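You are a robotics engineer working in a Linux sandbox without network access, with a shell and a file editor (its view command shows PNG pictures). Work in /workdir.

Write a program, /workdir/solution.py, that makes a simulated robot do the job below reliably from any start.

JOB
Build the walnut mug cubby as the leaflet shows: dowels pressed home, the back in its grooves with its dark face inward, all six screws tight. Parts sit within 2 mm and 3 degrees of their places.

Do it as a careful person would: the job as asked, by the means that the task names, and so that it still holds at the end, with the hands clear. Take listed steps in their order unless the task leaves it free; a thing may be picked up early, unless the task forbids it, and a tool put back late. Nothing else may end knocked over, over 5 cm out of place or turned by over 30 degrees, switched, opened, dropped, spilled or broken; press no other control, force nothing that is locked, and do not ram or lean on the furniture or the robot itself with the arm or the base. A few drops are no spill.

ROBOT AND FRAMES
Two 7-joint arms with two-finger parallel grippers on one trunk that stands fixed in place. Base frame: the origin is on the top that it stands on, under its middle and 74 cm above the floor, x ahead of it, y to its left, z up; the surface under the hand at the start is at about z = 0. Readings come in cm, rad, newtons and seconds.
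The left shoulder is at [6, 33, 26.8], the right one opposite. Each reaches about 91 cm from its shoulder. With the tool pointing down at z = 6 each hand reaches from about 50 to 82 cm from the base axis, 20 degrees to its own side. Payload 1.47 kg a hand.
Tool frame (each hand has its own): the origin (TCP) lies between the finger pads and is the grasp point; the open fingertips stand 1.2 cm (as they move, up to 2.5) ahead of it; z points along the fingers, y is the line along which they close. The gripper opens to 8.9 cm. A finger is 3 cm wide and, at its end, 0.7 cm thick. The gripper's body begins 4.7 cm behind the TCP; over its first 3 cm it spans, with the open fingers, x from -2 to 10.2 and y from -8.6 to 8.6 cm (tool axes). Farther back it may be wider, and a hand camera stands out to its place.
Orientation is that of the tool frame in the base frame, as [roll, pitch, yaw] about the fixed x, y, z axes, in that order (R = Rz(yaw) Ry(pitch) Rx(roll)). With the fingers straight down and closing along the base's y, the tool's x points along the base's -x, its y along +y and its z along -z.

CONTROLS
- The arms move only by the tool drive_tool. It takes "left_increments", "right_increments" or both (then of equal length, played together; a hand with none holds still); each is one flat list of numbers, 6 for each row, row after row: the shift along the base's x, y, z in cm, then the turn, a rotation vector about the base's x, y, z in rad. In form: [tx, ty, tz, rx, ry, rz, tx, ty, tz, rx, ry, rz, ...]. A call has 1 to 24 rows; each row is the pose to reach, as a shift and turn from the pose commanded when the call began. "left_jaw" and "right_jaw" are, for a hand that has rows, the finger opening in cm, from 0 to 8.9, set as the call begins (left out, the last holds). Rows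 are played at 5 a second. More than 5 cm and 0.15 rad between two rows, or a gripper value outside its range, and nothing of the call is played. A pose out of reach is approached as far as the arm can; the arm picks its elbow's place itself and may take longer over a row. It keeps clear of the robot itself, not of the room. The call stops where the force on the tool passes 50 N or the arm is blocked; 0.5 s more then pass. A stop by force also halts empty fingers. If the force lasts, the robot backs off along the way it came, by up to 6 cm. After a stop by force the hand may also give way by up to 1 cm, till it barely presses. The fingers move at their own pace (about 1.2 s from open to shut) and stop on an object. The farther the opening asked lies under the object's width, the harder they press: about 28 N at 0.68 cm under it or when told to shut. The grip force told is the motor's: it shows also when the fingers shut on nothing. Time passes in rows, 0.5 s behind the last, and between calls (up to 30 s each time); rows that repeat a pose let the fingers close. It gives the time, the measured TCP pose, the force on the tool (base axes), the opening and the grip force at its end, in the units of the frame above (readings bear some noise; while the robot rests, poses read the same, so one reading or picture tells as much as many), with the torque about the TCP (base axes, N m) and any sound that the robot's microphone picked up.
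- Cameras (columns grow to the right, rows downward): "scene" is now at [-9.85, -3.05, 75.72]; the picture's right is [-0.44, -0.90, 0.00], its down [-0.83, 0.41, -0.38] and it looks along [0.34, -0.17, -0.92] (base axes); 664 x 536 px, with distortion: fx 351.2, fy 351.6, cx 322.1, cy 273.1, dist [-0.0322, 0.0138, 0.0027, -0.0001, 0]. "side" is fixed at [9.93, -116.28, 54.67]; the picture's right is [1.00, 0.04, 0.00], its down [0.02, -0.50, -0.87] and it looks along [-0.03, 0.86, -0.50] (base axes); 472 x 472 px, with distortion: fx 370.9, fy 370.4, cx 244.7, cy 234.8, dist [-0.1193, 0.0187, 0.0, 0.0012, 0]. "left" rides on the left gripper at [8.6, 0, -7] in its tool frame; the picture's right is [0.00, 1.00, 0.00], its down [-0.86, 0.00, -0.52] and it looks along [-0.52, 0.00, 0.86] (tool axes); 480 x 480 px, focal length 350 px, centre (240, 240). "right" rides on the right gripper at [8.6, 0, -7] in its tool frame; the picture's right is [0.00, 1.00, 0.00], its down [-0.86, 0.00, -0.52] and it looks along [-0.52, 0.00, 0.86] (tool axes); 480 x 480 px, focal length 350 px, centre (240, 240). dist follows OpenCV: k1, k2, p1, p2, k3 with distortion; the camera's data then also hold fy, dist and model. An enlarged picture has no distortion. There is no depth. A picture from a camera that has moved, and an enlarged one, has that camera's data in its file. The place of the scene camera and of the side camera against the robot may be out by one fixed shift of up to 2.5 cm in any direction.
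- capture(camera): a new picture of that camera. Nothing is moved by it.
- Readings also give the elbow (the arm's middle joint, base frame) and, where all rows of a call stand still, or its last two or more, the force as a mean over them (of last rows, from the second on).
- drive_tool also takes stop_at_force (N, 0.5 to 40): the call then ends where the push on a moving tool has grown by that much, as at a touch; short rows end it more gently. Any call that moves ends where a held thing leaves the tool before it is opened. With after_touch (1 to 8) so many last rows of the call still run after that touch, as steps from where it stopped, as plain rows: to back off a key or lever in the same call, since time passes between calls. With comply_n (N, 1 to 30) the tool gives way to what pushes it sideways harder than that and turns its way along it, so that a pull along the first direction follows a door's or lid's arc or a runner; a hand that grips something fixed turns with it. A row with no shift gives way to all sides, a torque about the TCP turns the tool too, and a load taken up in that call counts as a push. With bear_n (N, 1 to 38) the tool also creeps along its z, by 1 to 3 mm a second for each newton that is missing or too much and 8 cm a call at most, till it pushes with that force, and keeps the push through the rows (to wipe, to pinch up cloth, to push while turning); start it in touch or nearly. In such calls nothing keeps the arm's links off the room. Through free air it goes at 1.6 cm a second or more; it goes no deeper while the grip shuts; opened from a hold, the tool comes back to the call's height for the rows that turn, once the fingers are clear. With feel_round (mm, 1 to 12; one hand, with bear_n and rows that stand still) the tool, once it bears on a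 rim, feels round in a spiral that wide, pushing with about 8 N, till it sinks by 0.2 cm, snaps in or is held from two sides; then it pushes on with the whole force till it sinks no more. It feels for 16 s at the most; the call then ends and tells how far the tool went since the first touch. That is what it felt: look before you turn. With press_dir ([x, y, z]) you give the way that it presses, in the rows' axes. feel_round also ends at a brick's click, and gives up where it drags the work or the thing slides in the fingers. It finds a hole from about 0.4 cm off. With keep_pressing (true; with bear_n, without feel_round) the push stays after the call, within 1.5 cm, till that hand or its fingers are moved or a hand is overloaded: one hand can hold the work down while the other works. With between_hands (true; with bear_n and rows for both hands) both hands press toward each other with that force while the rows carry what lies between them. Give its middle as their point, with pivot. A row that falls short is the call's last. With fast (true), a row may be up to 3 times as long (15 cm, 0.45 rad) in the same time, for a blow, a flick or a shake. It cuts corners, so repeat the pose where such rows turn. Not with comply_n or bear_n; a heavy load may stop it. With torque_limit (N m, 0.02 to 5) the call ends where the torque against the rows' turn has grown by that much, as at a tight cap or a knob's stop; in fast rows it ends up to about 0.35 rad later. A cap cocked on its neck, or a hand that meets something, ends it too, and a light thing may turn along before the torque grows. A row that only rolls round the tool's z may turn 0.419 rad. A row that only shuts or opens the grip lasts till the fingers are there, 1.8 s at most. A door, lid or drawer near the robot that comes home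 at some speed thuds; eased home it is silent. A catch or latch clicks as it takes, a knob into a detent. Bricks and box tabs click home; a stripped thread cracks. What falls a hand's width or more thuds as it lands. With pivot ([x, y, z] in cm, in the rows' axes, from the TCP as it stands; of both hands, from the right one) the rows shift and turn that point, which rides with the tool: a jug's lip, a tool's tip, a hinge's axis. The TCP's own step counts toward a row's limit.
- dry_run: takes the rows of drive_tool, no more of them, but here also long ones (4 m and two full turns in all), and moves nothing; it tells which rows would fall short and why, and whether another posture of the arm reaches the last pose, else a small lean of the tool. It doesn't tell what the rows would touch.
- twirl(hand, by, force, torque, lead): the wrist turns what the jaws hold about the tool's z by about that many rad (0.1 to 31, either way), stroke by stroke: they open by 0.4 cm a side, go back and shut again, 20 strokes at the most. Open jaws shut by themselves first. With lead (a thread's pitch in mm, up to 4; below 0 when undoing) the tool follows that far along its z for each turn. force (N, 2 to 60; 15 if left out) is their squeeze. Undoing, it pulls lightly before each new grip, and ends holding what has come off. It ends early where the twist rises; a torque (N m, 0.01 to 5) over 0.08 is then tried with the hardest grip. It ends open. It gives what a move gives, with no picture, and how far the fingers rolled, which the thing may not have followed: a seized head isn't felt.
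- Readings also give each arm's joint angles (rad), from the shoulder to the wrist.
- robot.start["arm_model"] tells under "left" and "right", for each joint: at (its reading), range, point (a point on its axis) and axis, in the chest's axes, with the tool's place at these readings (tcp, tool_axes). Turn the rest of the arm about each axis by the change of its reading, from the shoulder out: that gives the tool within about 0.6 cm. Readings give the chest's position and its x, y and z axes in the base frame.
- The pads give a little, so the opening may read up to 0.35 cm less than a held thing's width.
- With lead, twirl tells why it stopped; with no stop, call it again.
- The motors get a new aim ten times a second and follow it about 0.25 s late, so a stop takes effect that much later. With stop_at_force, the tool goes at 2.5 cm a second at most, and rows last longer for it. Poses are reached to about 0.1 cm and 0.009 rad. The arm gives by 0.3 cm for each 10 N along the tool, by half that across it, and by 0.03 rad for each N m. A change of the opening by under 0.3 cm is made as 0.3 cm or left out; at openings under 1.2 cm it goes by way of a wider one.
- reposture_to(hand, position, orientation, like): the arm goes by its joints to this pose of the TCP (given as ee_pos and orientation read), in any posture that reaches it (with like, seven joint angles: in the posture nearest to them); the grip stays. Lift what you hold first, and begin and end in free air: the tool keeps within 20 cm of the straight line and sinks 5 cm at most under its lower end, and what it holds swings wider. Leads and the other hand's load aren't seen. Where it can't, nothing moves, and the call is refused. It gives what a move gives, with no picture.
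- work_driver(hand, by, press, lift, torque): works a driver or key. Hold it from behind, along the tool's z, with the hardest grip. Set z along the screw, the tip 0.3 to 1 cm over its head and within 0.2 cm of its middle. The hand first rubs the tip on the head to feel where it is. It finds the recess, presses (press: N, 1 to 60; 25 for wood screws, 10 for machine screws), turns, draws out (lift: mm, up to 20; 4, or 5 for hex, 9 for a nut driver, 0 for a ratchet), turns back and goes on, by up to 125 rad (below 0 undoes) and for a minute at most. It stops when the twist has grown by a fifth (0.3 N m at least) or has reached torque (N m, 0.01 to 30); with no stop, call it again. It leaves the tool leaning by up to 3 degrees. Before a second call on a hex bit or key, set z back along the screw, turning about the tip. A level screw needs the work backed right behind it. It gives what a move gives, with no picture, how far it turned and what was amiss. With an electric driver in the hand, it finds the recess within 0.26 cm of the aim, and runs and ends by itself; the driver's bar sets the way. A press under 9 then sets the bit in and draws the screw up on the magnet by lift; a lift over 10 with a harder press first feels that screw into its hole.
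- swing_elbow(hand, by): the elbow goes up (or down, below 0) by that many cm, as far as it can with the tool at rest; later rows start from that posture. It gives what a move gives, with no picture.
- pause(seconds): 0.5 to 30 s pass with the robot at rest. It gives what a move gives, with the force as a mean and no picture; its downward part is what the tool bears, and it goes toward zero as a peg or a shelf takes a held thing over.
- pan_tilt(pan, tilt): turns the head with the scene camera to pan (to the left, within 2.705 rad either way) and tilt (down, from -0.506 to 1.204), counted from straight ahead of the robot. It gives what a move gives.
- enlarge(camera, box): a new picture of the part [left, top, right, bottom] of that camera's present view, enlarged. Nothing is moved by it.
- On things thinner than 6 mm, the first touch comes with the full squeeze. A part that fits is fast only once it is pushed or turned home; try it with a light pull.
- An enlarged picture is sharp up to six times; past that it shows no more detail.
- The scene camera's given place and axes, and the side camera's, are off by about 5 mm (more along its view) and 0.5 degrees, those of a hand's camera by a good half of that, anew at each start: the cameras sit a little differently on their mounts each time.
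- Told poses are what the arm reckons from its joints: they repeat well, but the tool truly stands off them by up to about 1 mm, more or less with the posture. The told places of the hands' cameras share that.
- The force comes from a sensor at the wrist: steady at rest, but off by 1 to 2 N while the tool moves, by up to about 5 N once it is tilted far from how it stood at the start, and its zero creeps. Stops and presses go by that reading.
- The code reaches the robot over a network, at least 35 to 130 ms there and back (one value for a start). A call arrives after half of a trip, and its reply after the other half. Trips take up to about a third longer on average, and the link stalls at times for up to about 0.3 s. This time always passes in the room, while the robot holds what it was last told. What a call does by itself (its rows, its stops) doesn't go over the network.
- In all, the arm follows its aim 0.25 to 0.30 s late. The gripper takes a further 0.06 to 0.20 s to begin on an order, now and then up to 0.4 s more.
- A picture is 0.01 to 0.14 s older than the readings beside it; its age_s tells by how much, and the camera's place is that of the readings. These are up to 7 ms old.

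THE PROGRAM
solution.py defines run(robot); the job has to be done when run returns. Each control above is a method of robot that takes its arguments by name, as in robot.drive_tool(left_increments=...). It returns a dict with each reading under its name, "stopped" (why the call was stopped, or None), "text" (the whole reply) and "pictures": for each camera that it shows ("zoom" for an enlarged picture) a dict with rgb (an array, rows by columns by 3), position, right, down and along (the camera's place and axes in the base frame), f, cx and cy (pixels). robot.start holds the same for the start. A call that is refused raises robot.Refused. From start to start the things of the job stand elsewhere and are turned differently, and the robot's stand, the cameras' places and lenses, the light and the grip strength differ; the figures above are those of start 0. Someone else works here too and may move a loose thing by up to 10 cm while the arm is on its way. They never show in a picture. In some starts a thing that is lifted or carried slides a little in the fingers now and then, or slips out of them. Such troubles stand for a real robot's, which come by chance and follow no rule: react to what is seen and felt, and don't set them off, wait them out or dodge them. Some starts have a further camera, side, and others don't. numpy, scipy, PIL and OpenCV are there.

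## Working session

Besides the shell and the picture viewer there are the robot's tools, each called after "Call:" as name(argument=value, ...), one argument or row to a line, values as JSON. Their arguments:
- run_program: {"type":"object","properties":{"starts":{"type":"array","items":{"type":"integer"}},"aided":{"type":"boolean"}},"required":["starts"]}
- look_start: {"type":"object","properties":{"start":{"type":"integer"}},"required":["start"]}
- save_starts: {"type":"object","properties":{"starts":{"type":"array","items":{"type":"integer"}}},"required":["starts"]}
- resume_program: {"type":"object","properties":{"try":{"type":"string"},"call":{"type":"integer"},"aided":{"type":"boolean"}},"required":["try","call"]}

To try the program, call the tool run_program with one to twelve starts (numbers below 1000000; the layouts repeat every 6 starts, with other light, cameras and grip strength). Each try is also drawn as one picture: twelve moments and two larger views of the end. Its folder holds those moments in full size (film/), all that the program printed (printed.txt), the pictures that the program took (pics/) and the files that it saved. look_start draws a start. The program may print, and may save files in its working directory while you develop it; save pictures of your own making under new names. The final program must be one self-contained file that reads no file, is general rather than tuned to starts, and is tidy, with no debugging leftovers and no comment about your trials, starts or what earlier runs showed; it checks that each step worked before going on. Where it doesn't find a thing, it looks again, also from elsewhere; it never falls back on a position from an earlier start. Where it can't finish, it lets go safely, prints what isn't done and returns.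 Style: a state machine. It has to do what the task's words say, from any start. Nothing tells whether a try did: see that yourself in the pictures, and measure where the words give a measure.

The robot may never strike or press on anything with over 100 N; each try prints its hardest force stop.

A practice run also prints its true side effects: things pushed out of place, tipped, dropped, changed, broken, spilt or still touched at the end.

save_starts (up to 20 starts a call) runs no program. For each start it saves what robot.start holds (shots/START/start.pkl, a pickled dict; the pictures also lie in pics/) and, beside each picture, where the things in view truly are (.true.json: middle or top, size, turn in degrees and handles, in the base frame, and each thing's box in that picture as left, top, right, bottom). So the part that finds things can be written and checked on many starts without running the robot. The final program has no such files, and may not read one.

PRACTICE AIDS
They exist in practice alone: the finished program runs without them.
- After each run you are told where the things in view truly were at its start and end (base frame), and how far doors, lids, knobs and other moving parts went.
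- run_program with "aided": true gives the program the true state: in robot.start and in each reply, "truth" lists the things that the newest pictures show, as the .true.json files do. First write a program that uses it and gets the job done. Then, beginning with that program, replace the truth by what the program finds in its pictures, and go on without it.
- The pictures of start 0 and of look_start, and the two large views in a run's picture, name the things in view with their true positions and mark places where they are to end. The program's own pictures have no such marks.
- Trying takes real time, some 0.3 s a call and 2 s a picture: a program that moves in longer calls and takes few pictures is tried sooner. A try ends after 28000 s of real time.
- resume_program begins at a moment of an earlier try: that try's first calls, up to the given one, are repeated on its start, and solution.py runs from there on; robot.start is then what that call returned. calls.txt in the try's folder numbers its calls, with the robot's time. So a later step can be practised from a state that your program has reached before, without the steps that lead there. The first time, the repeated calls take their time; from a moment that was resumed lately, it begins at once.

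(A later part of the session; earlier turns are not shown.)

Call:
run_program(
  starts=[151,152,153,154,155,156,157,158,159,160,161,162],
)

```text
start 151: the program ran to its end; ended at 2341 s after 1198 calls; force stops 0; side effects: none; picture: runs/087_start151/film.png
truly, at the start (base frame, cm): cubby bottom middle [22.3, 27.4, 0.8], turned -90.0 degrees; cubby side middle [26.8, 73.3, 8.3], turned 5.0 degrees; cubby side middle [27.8, 62.3, 8.3], turned 5.0 degrees; cubby divider middle [27.3, 67.8, 7.7], turned 5.0 degrees; cubby back middle [28.3, 57.1, 10.5], turned 5.0 degrees; cubby top middle [26.2, 79.2, 8.3], turned 5.0 degrees; wooden dowel middle [8.1, -9.9, 3.0], turned -95.0 degrees; wooden dowel middle [7.8, -12.9, 3.0], turned -95.0 degrees; cross screwdriver middle [31.0, -5.9, 10.1], turned -90.0 degrees; electric cross screwdriver middle [30.9, -14.3, 15.9], turned -90.0 degrees; way bar (green end pushed in: it drives in; red: o middle [30.4, -14.3, 10.8], slid to 0.5 (shut -0.5, open 0.5); tool block middle [31.0, -10.0, 3.5], turned -90.0 degrees; electric cross screwdriver shaft middle [31.0, -14.3, 5.5], turned to -0.0 degrees (shut 0.0, open 360.0); leaflet middle [58.1, 22.5, 13.3], turned -99.0 degrees; board holder middle [27.3, 68.3, 2.0], turned -85.0 degrees; screw stand middle [9.9, -5.6, 1.6], turned -95.0 degrees
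truly, at the end (base frame, cm): cubby bottom middle [28.5, 24.1, 0.8], turned -89.0 degrees; cubby side middle [28.3, 40.3, 10.8], turned -86.0 degrees; cubby side middle [28.8, 7.9, 10.8], turned 167.0 degrees; cubby divider middle [27.9, 24.1, 10.8], turned -158.0 degrees; cubby back middle [35.1, 24.1, 10.7], turned -89.0 degrees; cubby top middle [28.5, 24.1, 20.7], turned -89.0 degrees
truly, parts that move: way bar (green end pushed in: it drives in; red: o slides from -5 (shut) to 5 (open) mm: 5 at the start, 5 to 5 on the way, 5 at the end; electric cross screwdriver shaft turns from 0 (shut) to 360 (open) degrees: -0 at the start, -25090.4 to -0 on the way, -25090.2 at the end
The cubby is built.

start 152: the program ran to its end; ended at 2203 s after 1165 calls; force stops 0; side effects: none; picture: runs/087_start152/film.png
truly, at the start (base frame, cm): cubby bottom middle [24.1, 23.8, 0.8], turned -78.0 degrees; cubby side middle [19.7, 73.4, 8.3], turned 7.0 degrees; cubby side middle [21.0, 62.5, 8.3], turned 7.0 degrees; cubby divider middle [20.3, 67.9, 7.7], turned 7.0 degrees; cubby back middle [21.6, 57.3, 10.5], turned 7.0 degrees; cubby top middle [19.0, 79.4, 8.3], turned 7.0 degrees; wooden dowel middle [11.9, -19.7, 3.0], turned -53.0 degrees; wooden dowel middle [13.7, -22.1, 3.0], turned -53.0 degrees; cross screwdriver middle [31.0, -10.9, 10.1], turned -90.0 degrees; electric cross screwdriver middle [30.9, -19.3, 15.9], turned -90.0 degrees; leaflet middle [51.7, 23.5, 13.3], turned -81.0 degrees; way bar (green end pushed in: it drives in; red: o middle [30.4, -19.3, 10.8], slid to 0.5 (shut -0.5, open 0.5); board holder middle [20.3, 68.4, 2.0], turned -83.0 degrees; tool block middle [31.0, -15.0, 3.5], turned -90.0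 degrees
truly, at the end (base frame, cm): cubby bottom middle [27.6, 23.4, 0.8], turned -81.0 degrees; cubby side middle [25.2, 39.4, 10.8], turned 101.0 degrees; cubby side middle [30.0, 7.3, 10.8], turned -87.0 degrees; cubby divider middle [26.9, 23.3, 10.8], turned -173.0 degrees; cubby back middle [34.1, 24.3, 10.7], turned -81.0 degrees; cubby top middle [27.6, 23.4, 20.7], turned -81.0 degrees; leaflet middle [51.7, 23.5, 13.3], turned -81.0 degrees
truly, parts that move: way bar (green end pushed in: it drives in; red: o slides from -5 (shut) to 5 (open) mm: 5 at the start, 5 to 5 on the way, 5 at the end; electric cross screwdriver shaft turns from 0 (shut) to 360 (open) degrees: -414.1 at the start, -23806.1 to -414.1 on the way, -23806.1 at the end
The cubby is built.

start 153: the program ran to its end; ended at 2201 s after 1154 calls; force stops 0; side effects: none; picture: runs/087_start153/film.png
truly, at the start (base frame, cm): cubby bottom middle [21.6, 31.3, 0.8], turned -94.0 degrees; cubby side middle [27.6, 71.5, 8.3], turned 9.0 degrees; cubby side middle [29.3, 60.6, 8.3], turned 9.0 degrees; cubby divider middle [28.5, 66.0, 7.7], turned 9.0 degrees; cubby back middle [30.2, 55.4, 10.5], turned 9.0 degrees; cubby top middle [26.7, 77.4, 8.3], turned 9.0 degrees; cross screwdriver middle [31.0, -5.9, 10.1], turned -90.0 degrees; electric cross screwdriver middle [30.9, -14.3, 15.9], turned -90.0 degrees; leaflet middle [48.5, 24.2, 13.3], turned -81.0 degrees; way bar (green end pushed in: it drives in; red: o middle [30.4, -14.3, 10.8], slid to 0.5 (shut -0.5, open 0.5); tool block middle [31.0, -10.0, 3.5], turned -90.0 degrees; board holder middle [28.4, 66.5, 2.0], turned -81.0 degrees; screw stand middle [12.1, 0.2, 1.6], turned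 -67.0 degrees
truly, at the end (base frame, cm): cubby bottom middle [26.4, 24.5, 0.8], turned -87.0 degrees; cubby side middle [25.4, 40.7, 10.8], turned -84.0 degrees; cubby side middle [27.4, 8.3, 10.8], turned 103.0 degrees; cubby divider middle [25.7, 24.5, 10.8], turned -155.0 degrees; cubby back middle [32.9, 24.9, 10.7], turned -87.0 degrees; cubby top middle [26.3, 24.5, 20.7], turned -87.0 degrees; leaflet middle [48.5, 24.2, 13.3], turned -81.0 degrees
truly, parts that move: way bar (green end pushed in: it drives in; red: o slides from -5 (shut) to 5 (open) mm: 5 at the start, 5 to 5 on the way, 5 at the end; electric cross screwdriver shaft turns from 0 (shut) to 360 (open) degrees: 0.3 at the start, -24594.7 to 0.3 on the way, -24594.6 at the end
The cubby is built.

start 154: the program ran to its end; ended at 2289 s after 1237 calls; force stops 0; side effects: none; picture: runs/087_start154/film.png
truly, at the start (base frame, cm): cubby bottom middle [23.8, 29.5, 0.8], turned -89.0 degrees; cubby side middle [21.8, 70.6, 8.3], turned 8.0 degrees; cubby side middle [23.3, 59.7, 8.3], turned 8.0 degrees; cubby divider middle [22.5, 65.1, 7.7], turned 8.0 degrees; cubby back middle [24.0, 54.4, 10.5], turned 8.0 degrees; cubby top middle [21.0, 76.5, 8.3], turned 8.0 degrees; wooden dowel middle [8.6, -10.0, 3.0], turned -104.0 degrees; wooden dowel middle [7.8, -12.9, 3.0], turned -104.0 degrees; cross screwdriver middle [31.0, -5.9, 10.1], turned -90.0 degrees; electric cross screwdriver middle [30.9, -14.3, 15.9], turned -90.0 degrees; way bar (green end pushed in: it drives in; red: o middle [30.4, -14.3, 10.8], slid to 0.5 (shut -0.5, open 0.5); tool block middle [31.0, -10.0, 3.5], turned -90.0 degrees; board holder middle [22.5, 65.6,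 2.0], turned -82.0 degrees; leaflet middle [57.6, 38.8, 13.3], turned -92.0 degrees
truly, at the end (base frame, cm): cubby bottom middle [27.7, 24.6, 0.8], turned -90.0 degrees; cubby side middle [27.7, 40.8, 10.8], turned 93.0 degrees; cubby side middle [27.6, 8.4, 10.8], turned -93.0 degrees; cubby divider middle [27.0, 24.6, 10.8], turned -119.0 degrees; cubby back middle [34.3, 24.6, 10.7], turned -90.0 degrees; cubby top middle [27.7, 24.6, 20.7], turned -90.0 degrees
truly, parts that move: way bar (green end pushed in: it drives in; red: o slides from -5 (shut) to 5 (open) mm: 5 at the start, 5 to 5 on the way, 5 at the end; electric cross screwdriver shaft turns from 0 (shut) to 360 (open) degrees: 0.1 at the start, -26109.1 to 0.1 on the way, -26109 at the end
A screw is missing from the bit.
The cubby is built.

start 155: the program ran to its end; ended at 2252 s after 1166 calls; force stops 2, the hardest at 50 N; side effects: none; picture: runs/087_start155/film.png
truly, at the start (base frame, cm): cubby bottom middle [21.4, 25.7, 0.8], turned -96.0 degrees; cubby side middle [24.2, 73.5, 8.3], turned 17.0 degrees; cubby side middle [27.4, 63.0, 8.3], turned 17.0 degrees; cubby divider middle [25.8, 68.2, 7.7], turned 17.0 degrees; cubby back middle [28.9, 57.9, 10.5], turned 17.0 degrees; cubby top middle [22.5, 79.3, 8.3], turned 17.0 degrees; wooden dowel middle [11.6, -2.9, 3.0], turned -82.0 degrees; wooden dowel middle [12.0, -5.9, 3.0], turned -82.0 degrees; wooden dowel middle [13.3, -14.8, 3.0], turned -82.0 degrees; wooden dowel middle [13.8, -17.8, 3.0], turned -82.0 degrees; wooden dowel middle [15.4, -8.4, 3.0], turned -82.0 degrees; wooden dowel middle [15.9, -11.4, 3.0], turned -82.0 degrees; cross screwdriver middle [31.0, -5.9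, 10.1], turned -90.0 degrees; leaflet middle [54.7, 22.4, 13.3], turned -106.0 degrees; electric cross screwdriver middle [30.9, -14.3, 15.9], turned -90.0 degrees; way bar (green end pushed in: it drives in; red: o middle [30.4, -14.3, 10.8], slid to 0.5 (shut -0.5, open 0.5)
truly, at the end (base frame, cm): cubby bottom middle [27.8, 23.6, 0.8], turned -88.0 degrees; cubby side middle [27.2, 39.8, 10.8], turned -58.0 degrees; cubby side middle [28.4, 7.4, 10.8], turned -98.0 degrees; cubby divider middle [27.2, 23.6, 10.8], turned 160.0 degrees; cubby back middle [34.3, 23.8, 10.7], turned -88.0 degrees; cubby top middle [27.8, 23.6, 20.7], turned -88.0 degrees
truly, parts that move: way bar (green end pushed in: it drives in; red: o slides from -5 (shut) to 5 (open) mm: 5 at the start, 5 to 5 on the way, 5 at the end; electric cross screwdriver shaft turns from 0 (shut) to 360 (open) degrees: -1159.1 at the start, -25521.6 to -1159.1 on the way, -25521.5 at the end
The cubby is built.

start 156: the program ran to its end; ended at 2401 s after 1286 calls; force stops 0; side effects: none; picture: runs/087_start156/film.png
truly, at the start (base frame, cm): cubby bottom middle [20.5, -34.8, 0.8], turned -89.0 degrees; cubby side middle [26.2, 17.7, 8.3], turned 8.0 degrees; cubby side middle [27.8, 6.8, 8.3], turned 8.0 degrees; cubby divider middle [27.0, 12.3, 7.7], turned 8.0 degrees; cubby back middle [28.6, 1.6, 10.5], turned 8.0 degrees; cubby top middle [25.4, 23.6, 8.3], turned 8.0 degrees; wooden dowel middle [8.0, -61.6, 3.0], turned -119.0 degrees; wooden dowel middle [6.5, -64.2, 3.0], turned -119.0 degrees; wooden dowel middle [2.1, -72.1, 3.0], turned -119.0 degrees; wooden dowel middle [0.6, -74.7, 3.0], turned -119.0 degrees; wooden dowel middle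 [7.7, -68.3, 3.0], turned -119.0 degrees; wooden dowel middle [6.2, -70.9, 3.0], turned -119.0 degrees; cross screwdriver middle [31.0, -65.9, 10.1], turned -90.0 degrees; leaflet middle [50.6, -36.3, 13.3], turned -83.0 degrees; electric cross screwdriver middle [30.9, -74.3, 15.9], turned -90.0 degrees; tool block middle [31.0, -70.0, 3.5], turned -90.0 degrees
truly, at the end (base frame, cm): cubby bottom middle [26.0, -26.7, 0.8], turned -91.0 degrees; cubby side middle [26.4, -10.5, 10.8], turned 91.0 degrees; cubby side middle [25.7, -42.9, 10.8], turned -94.0 degrees; cubby divider middle [25.4, -26.6, 10.8], turned 114.0 degrees; cubby back middle [32.6, -26.8, 10.7], turned -91.0 degrees; cubby top middle [26.1, -26.7, 20.7], turned -91.0 degrees; wood screw middle [20.9, -42.8, 19.7], turned 80.0 degrees; wood screw middle [29.9, -10.5, 19.7], turned -16.0 degrees; wood screw middle [29.2, -43.0, 19.7], turned 20.0 degrees; wood screw middle [21.6, -10.3, 19.7], turned -82.0 degrees; wood screw middle [21.3, -26.5, 19.7], turned 37.0 degrees; wood screw middle [29.5, -26.7, 19.7], turned 53.0 degrees; leaflet middle [50.6, -36.3, 13.3], turned -83.0 degrees
truly, parts that move: way bar (green end pushed in: it drives in; red: o slides from -5 (shut) to 5 (open) mm: 5 at the start, 5 to 5 on the way, 5 at the end; electric cross screwdriver shaft turns from 0 (shut) to 360 (open) degrees: -1094 at the start, -25019.6 to -1094 on the way, -25019.6 at the end
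return_driver: the driver doesn't go into its hole
The cubby is built.

start 157: the program ran to its end; ended at 2314 s after 1233 calls; force stops 0; side effects: none; picture: runs/087_start157/film.png
truly, at the start (base frame, cm): cubby bottom middle [22.3, 27.4, 0.8], turned -90.0 degrees; cubby side middle [26.8, 73.3, 8.3], turned 5.0 degrees; cubby side middle [27.8, 62.3, 8.3], turned 5.0 degrees; cubby divider middle [27.3, 67.8, 7.7], turned 5.0 degrees; cubby back middle [28.3, 57.1, 10.5], turned 5.0 degrees; cubby top middle [26.2, 79.2, 8.3], turned 5.0 degrees; wooden dowel middle [8.1, -9.9, 3.0], turned -95.0 degrees; wooden dowel middle [7.8, -12.9, 3.0], turned -95.0 degrees; cross screwdriver middle [31.0, -5.9, 10.1], turned -90.0 degrees; electric cross screwdriver middle [30.9, -14.3, 15.9], turned -90.0 degrees; way bar (green end pushed in: it drives in; red: o middle [30.4, -14.3, 10.8], slid to 0.5 (shut -0.5, open 0.5); leaflet middle [58.1, 22.5, 13.3], turned -99.0 degrees; tool block middle [31.0, -10.0, 3.5], turned -90.0 degrees
truly, at the end (base frame, cm): cubby bottom middle [28.0, 23.8, 0.8], turned -89.0 degrees; cubby side middle [27.6, 40.0, 10.8], turned 94.0 degrees; cubby side middle [28.4, 7.6, 10.8], turned -90.0 degrees; cubby divider middle [27.4, 23.7, 10.8], turned -99.0 degrees; cubby back middle [34.6, 23.9, 10.7], turned -88.0 degrees; cubby top middle [28.0, 23.8, 20.7], turned -88.0 degrees
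truly, parts that move: way bar (green end pushed in: it drives in; red: o slides from -5 (shut) to 5 (open) mm: 5 at the start, 5 to 5 on the way, 5 at the end; electric cross screwdriver shaft turns from 0 (shut) to 360 (open) degrees: -0.1 at the start, -24453.2 to -0.1 on the way, -24453.2 at the end
The cubby is built.

start 158: the program ran to its end; ended at 2360 s after 1221 calls; force stops 0; side effects: none; picture: runs/087_start158/film.png
truly, at the start (base frame, cm): cubby bottom middle [24.1, 23.8, 0.8], turned -78.0 degrees; cubby side middle [19.7, 73.4, 8.3], turned 7.0 degrees; cubby side middle [21.0, 62.5, 8.3], turned 7.0 degrees; cubby divider middle [20.3, 67.9, 7.7], turned 7.0 degrees; cubby back middle [21.6, 57.3, 10.5], turned 7.0 degrees; cubby top middle [19.0, 79.4, 8.3], turned 7.0 degrees; wooden dowel middle [4.7, -10.1, 3.0], turned -53.0 degrees; wooden dowel middle [6.5, -12.5, 3.0], turned -53.0 degrees; wood screw middle [10.1, -17.3, 2.3], turned -53.0 degrees; wooden dowel middle [11.9, -19.7, 3.0], turned -53.0 degrees; wooden dowel middle [13.7, -22.1, 3.0], turned -53.0 degrees; wooden dowel middle [10.7, -13.1, 3.0], turned -53.0 degrees; wooden dowel middle [12.5, -15.5, 3.0], turned -53.0 degrees; wood screw middle [16.1, -20.3, 2.3], turned -53.0 degrees; cross screwdriver middle [31.0, -10.9, 10.1], turned -90.0 degrees; electric cross screwdriver middle [30.9, -19.3, 15.9], turned -90.0 degrees
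truly, at the end (base frame, cm): cubby bottom middle [28.5, 23.9, 0.8], turned -83.0 degrees; cubby side middle [26.5, 39.9, 10.8], turned -63.0 degrees; cubby side middle [30.4, 7.8, 10.8], turned -100.0 degrees; cubby divider middle [27.8, 23.8, 10.8], turned -105.0 degrees; cubby back middle [34.9, 24.6, 10.7], turned -83.0 degrees; cubby top middle [28.5, 23.9, 20.7], turned -83.0 degrees; leaflet middle [51.7, 23.5, 13.3], turned -81.0 degrees
truly, parts that move: way bar (green end pushed in: it drives in; red: o slides from -5 (shut) to 5 (open) mm: 5 at the start, 5 to 5 on the way, 5 at the end
A screw is missing from the bit.
The cubby is built.

start 159: the program ran to its end; ended at 2304 s after 1226 calls; force stops 0; side effects: none; picture: runs/087_start159/film.png
truly, at the start (base frame, cm): cubby bottom middle [21.6, 31.3, 0.8], turned -94.0 degrees; cubby side middle [27.6, 71.5, 8.3], turned 9.0 degrees; cubby side middle [29.3, 60.6, 8.3], turned 9.0 degrees; cubby divider middle [28.5, 66.0, 7.7], turned 9.0 degrees; cubby back middle [30.2, 55.4, 10.5], turned 9.0 degrees; cubby top middle [26.7, 77.4, 8.3], turned 9.0 degrees; cross screwdriver middle [31.0, -5.9, 10.1], turned -90.0 degrees; electric cross screwdriver middle [30.9, -14.3, 15.9], turned -90.0 degrees; way bar (green end pushed in: it drives in; red: o middle [30.4, -14.3, 10.8], slid to 0.5 (shut -0.5, open 0.5); leaflet middle [48.5, 24.2, 13.3], turned -81.0 degrees; tool block middle [31.0, -10.0, 3.5], turned -90.0 degrees; screw stand middle [12.1, 0.2, 1.6], turned -67.0 degrees; board holder middle [28.4, 66.5, 2.0], turned -81.0 degrees
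truly, at the end (base frame, cm): cubby bottom middle [25.8, 25.6, 0.8], turned -85.0 degrees; cubby side middle [24.5, 41.8, 10.8], turned 97.0 degrees; cubby side middle [27.2, 9.5, 10.8], turned -87.0 degrees; cubby divider middle [25.2, 25.6, 10.8], turned -72.0 degrees; cubby back middle [32.4, 26.2, 10.7], turned -85.0 degrees; cubby top middle [25.9, 25.6, 20.7], turned -85.0 degrees; leaflet middle [48.5, 24.2, 13.3], turned -81.0 degrees
truly, parts that move: way bar (green end pushed in: it drives in; red: o slides from -5 (shut) to 5 (open) mm: 5 at the start, 5 to 5 on the way, 5 at the end; electric cross screwdriver shaft turns from 0 (shut) to 360 (open) degrees: -0.1 at the start, -25419.4 to -0.1 on the way, -25419.4 at the end
The cubby is built.

start 160: the program ran to its end; ended at 2106 s after 1100 calls; force stops 0; side effects: none; picture: runs/087_start160/film.png
truly, at the start (base frame, cm): cubby bottom middle [23.8, 29.5, 0.8], turned -89.0 degrees; cubby side middle [21.8, 70.6, 8.3], turned 8.0 degrees; cubby side middle [23.3, 59.7, 8.3], turned 8.0 degrees; cubby divider middle [22.5, 65.1, 7.7], turned 8.0 degrees; cubby back middle [24.0, 54.4, 10.5], turned 8.0 degrees; cubby top middle [21.0, 76.5, 8.3], turned 8.0 degrees; wooden dowel middle [8.6, -10.0, 3.0], turned -104.0 degrees; wooden dowel middle [7.8, -12.9, 3.0], turned -104.0 degrees; wooden dowel middle [12.2, -7.8, 3.0], turned -104.0 degrees; cross screwdriver middle [31.0, -5.9, 10.1], turned -90.0 degrees; electric cross screwdriver middle [30.9, -14.3, 15.9], turned -90.0 degrees; way bar (green end pushed in: it drives in; red: o middle [30.4, -14.3, 10.8], slid to 0.5 (shut -0.5, open 0.5); tool block middle [31.0, -10.0, 3.5], turned -90.0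 degrees; board holder middle [22.5, 65.6, 2.0], turned -82.0 degrees; leaflet middle [57.6, 38.8, 13.3], turned -92.0 degrees
truly, at the end (base frame, cm): cubby bottom middle [28.7, 24.5, 0.8], turned -87.0 degrees; cubby side middle [27.9, 40.6, 10.8], turned -83.0 degrees; cubby side middle [29.6, 8.3, 10.8], turned 102.0 degrees; cubby divider middle [28.1, 24.4, 10.8], turned -125.0 degrees; cubby back middle [35.3, 24.8, 10.7], turned -87.0 degrees; cubby top middle [28.7, 24.5, 20.7], turned -87.0 degrees; wooden dowel middle [23.9, 24.2, 2.0], turned -25.0 degrees; wooden dowel middle [32.2, 24.7, 2.0], turned -123.0 degrees; wooden dowel middle [33.1, 8.5, 2.0], turned -57.0 degrees
truly, parts that move: way bar (green end pushed in: it drives in; red: o slides from -5 (shut) to 5 (open) mm: 5 at the start, 5 to 5 on the way, 5 at the end; electric cross screwdriver shaft turns from 0 (shut) to 360 (open) degrees: -0 at the start, -24411.2 to -0 on the way, -24411.2 at the end
The cubby is built.

start 161: the program ran to its end; ended at 2333 s after 1168 calls; force stops 0; side effects: none; picture: runs/087_start161/film.png
truly, at the start (base frame, cm): cubby bottom middle [21.4, 25.7, 0.8], turned -96.0 degrees; cubby side middle [24.2, 73.5, 8.3], turned 17.0 degrees; cubby side middle [27.4, 63.0, 8.3], turned 17.0 degrees; cubby divider middle [25.8, 68.2, 7.7], turned 17.0 degrees; cubby back middle [28.9, 57.9, 10.5], turned 17.0 degrees; cubby top middle [22.5, 79.3, 8.3], turned 17.0 degrees; wooden dowel middle [11.6, -2.9, 3.0], turned -82.0 degrees; wooden dowel middle [12.0, -5.9, 3.0], turned -82.0 degrees; wooden dowel middle [13.3, -14.8, 3.0], turned -82.0 degrees; wooden dowel middle [13.8, -17.8, 3.0], turned -82.0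 degrees; wooden dowel middle [15.4, -8.4, 3.0], turned -82.0 degrees; wooden dowel middle [15.9, -11.4, 3.0], turned -82.0 degrees; cross screwdriver middle [31.0, -5.9, 10.1], turned -90.0 degrees; electric cross screwdriver middle [30.9, -14.3, 15.9], turned -90.0 degrees; way bar (green end pushed in: it drives in; red: o middle [30.4, -14.3, 10.8], slid to 0.5 (shut -0.5, open 0.5); leaflet middle [54.7, 22.4, 13.3], turned -106.0 degrees
truly, at the end (base frame, cm): cubby bottom middle [27.6, 23.6, 0.8], turned -88.0 degrees; cubby side middle [27.1, 39.8, 10.8], turned 127.0 degrees; cubby side middle [28.2, 7.4, 10.8], turned -111.0 degrees; cubby divider middle [27.0, 23.6, 10.8], turned -129.0 degrees; cubby back middle [34.2, 23.8, 10.7], turned -88.0 degrees; cubby top middle [27.7, 23.6, 20.7], turned -88.0 degrees; wooden dowel middle [22.3, 39.6, 2.0], turned 32.0 degrees; wooden dowel middle [30.6, 39.9, 2.0], turned 1.0 degrees; wooden dowel middle [22.8, 23.4, 2.0], turned -30.0 degrees; wooden dowel middle [31.1, 23.7, 2.0], turned 53.0 degrees; wooden dowel middle [23.4, 7.2, 2.0], turned -23.0 degrees; wooden dowel middle [31.7, 7.5, 2.0], turned -56.0 degrees
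truly, parts that move: way bar (green end pushed in: it drives in; red: o slides from -5 (shut) to 5 (open) mm: 5 at the start, 5 to 5 on the way, 5 at the end; electric cross screwdriver shaft turns from 0 (shut) to 360 (open) degrees: -976 at the start, -25470.8 to -976 on the way, -25470.7 at the end
The cubby is built.

start 162: the program ran to its end; ended at 760 s after 432 calls; force stops 0; side effects: none; picture: runs/087_start162/film.png
truly, at the start (base frame, cm): cubby bottom middle [20.5, -34.8, 0.8], turned -89.0 degrees; cubby side middle [26.2, 17.7, 8.3], turned 8.0 degrees; cubby side middle [27.8, 6.8, 8.3], turned 8.0 degrees; cubby divider middle [27.0, 12.3, 7.7], turned 8.0 degrees; cubby back middle [28.6, 1.6, 10.5], turned 8.0 degrees; cubby top middle [25.4, 23.6, 8.3], turned 8.0 degrees; wooden dowel middle [8.0, -61.6, 3.0], turned -119.0 degrees; wooden dowel middle [6.5, -64.2, 3.0], turned -119.0 degrees; wood screw middle [5.1, -66.9, 2.3], turned -119.0 degrees; wood screw middle [3.6, -69.5, 2.3], turned -119.0 degrees; wooden dowel middle [2.1, -72.1, 3.0], turned -119.0 degrees; wooden dowel middle [0.6, -74.7, 3.0], turned -119.0 degrees; wood screw middle [10.6, -63.1, 2.3], turned -119.0 degrees; wood screw middle [9.2, -65.7, 2.3], turned -119.0 degrees; wooden dowel middle [7.7, -68.3, 3.0], turned -119.0 degrees; wooden dowel middle [6.2, -70.9, 3.0], turned -119.0 degrees
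truly, at the end (base frame, cm): cubby bottom middle [27.2, -23.3, 0.8], turned -92.0 degrees; cubby side middle [27.9, -7.1, 10.8], turned 156.0 degrees; cubby side middle [28.5, -53.1, 4.5], turned -92.0 degrees; cubby divider middle [27.0, 12.3, 7.7], turned 8.0 degrees; cubby back middle [28.7, 1.1, 10.5], turned 8.0 degrees; cubby top middle [25.4, 23.6, 8.3], turned 8.0 degrees; wooden dowel middle [23.1, -6.9, 2.0], turned -2.0 degrees; wooden dowel middle [31.4, -7.3, 2.0], turned 29.0 degrees; wood screw middle [5.1, -66.8, 2.3], turned -119.0 degrees; wood screw middle [3.6, -69.4, 2.3], turned -119.0 degrees; wooden dowel middle [2.1, -72.1, 3.0], turned -121.0 degrees; wooden dowel middle [0.6, -74.7, 3.0], turned -120.0 degrees; wood screw middle [10.7, -63.1, 2.3], turned -119.0 degrees; wood screw middle [9.1, -65.7, 2.3], turned -119.0 degrees; wooden dowel middle [21.8, -39.3, 2.0], turned -32.0 degrees; wooden dowel middle [30.1, -39.6, 2.0], turned -2.0 degrees
set_upright: what the right hand held has slipped out
Not done: 2 dowels and 6 screws; boards not in place: right side, divider, back, top.
```

```bash
cd /workdir; cmp solution.py dev/old/final_d.py && echo same; ls runs | tail -15; for s in 154 158 162 155 156; do echo "== $s"; cat runs/087_start$s/printed.txt | tail -20; ls runs/087_start$s; done
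```

```text
same
086_start147
086_start148
086_start149
087_start151
087_start152
087_start153
087_start154
087_start155
087_start156
087_start157
087_start158
087_start159
087_start160
087_start161
087_start162
== 154
A screw is missing from the bit.
The cubby is built.
calls.txt
film
film.png
pics
printed.txt
solution.py
== 158
A screw is missing from the bit.
The cubby is built.
calls.txt
film
film.png
pics
printed.txt
solution.py
== 162
set_upright: what the right hand held has slipped out
Not done: 2 dowels and 6 screws; boards not in place: right side, divider, back, top.
calls.txt
film
film.png
pics
printed.txt
solution.py
== 155
The cubby is built.
calls.txt
film
film.png
pics
printed.txt
solution.py
== 156
return_driver: the driver doesn't go into its hole
The cubby is built.
calls.txt
film
film.png
pics
printed.txt
solution.py
```

```bash
cd /workdir; python3 -c "
from PIL import Image, ImageDraw
import glob
ims=[]
for s in range(151,163):
    im=Image.open(f'runs/087_start{s}/film.png').convert('RGB')
    print(s,im.size)
    c=im.crop((130,620,570,980)); ImageDraw.Draw(c).text((5,5),str(s),fill=(255,0,0)); ims.append(c)
W,H=ims[0].size
m=Image.new('RGB',(W*4,H*3))
for i,c in enumerate(ims): m.paste(c,((i%4)*W,(i//4)*H))
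m.save('pics/m.png')
"
```

```text
151 (1280, 1000)
152 (1280, 1000)
153 (1280, 1000)
154 (1280, 1000)
155 (1280, 1000)
156 (1280, 1000)
157 (1280, 1000)
158 (1280, 1000)
159 (1280, 1000)
160 (1280, 1000)
161 (1280, 1000)
162 (1280, 1000)
```

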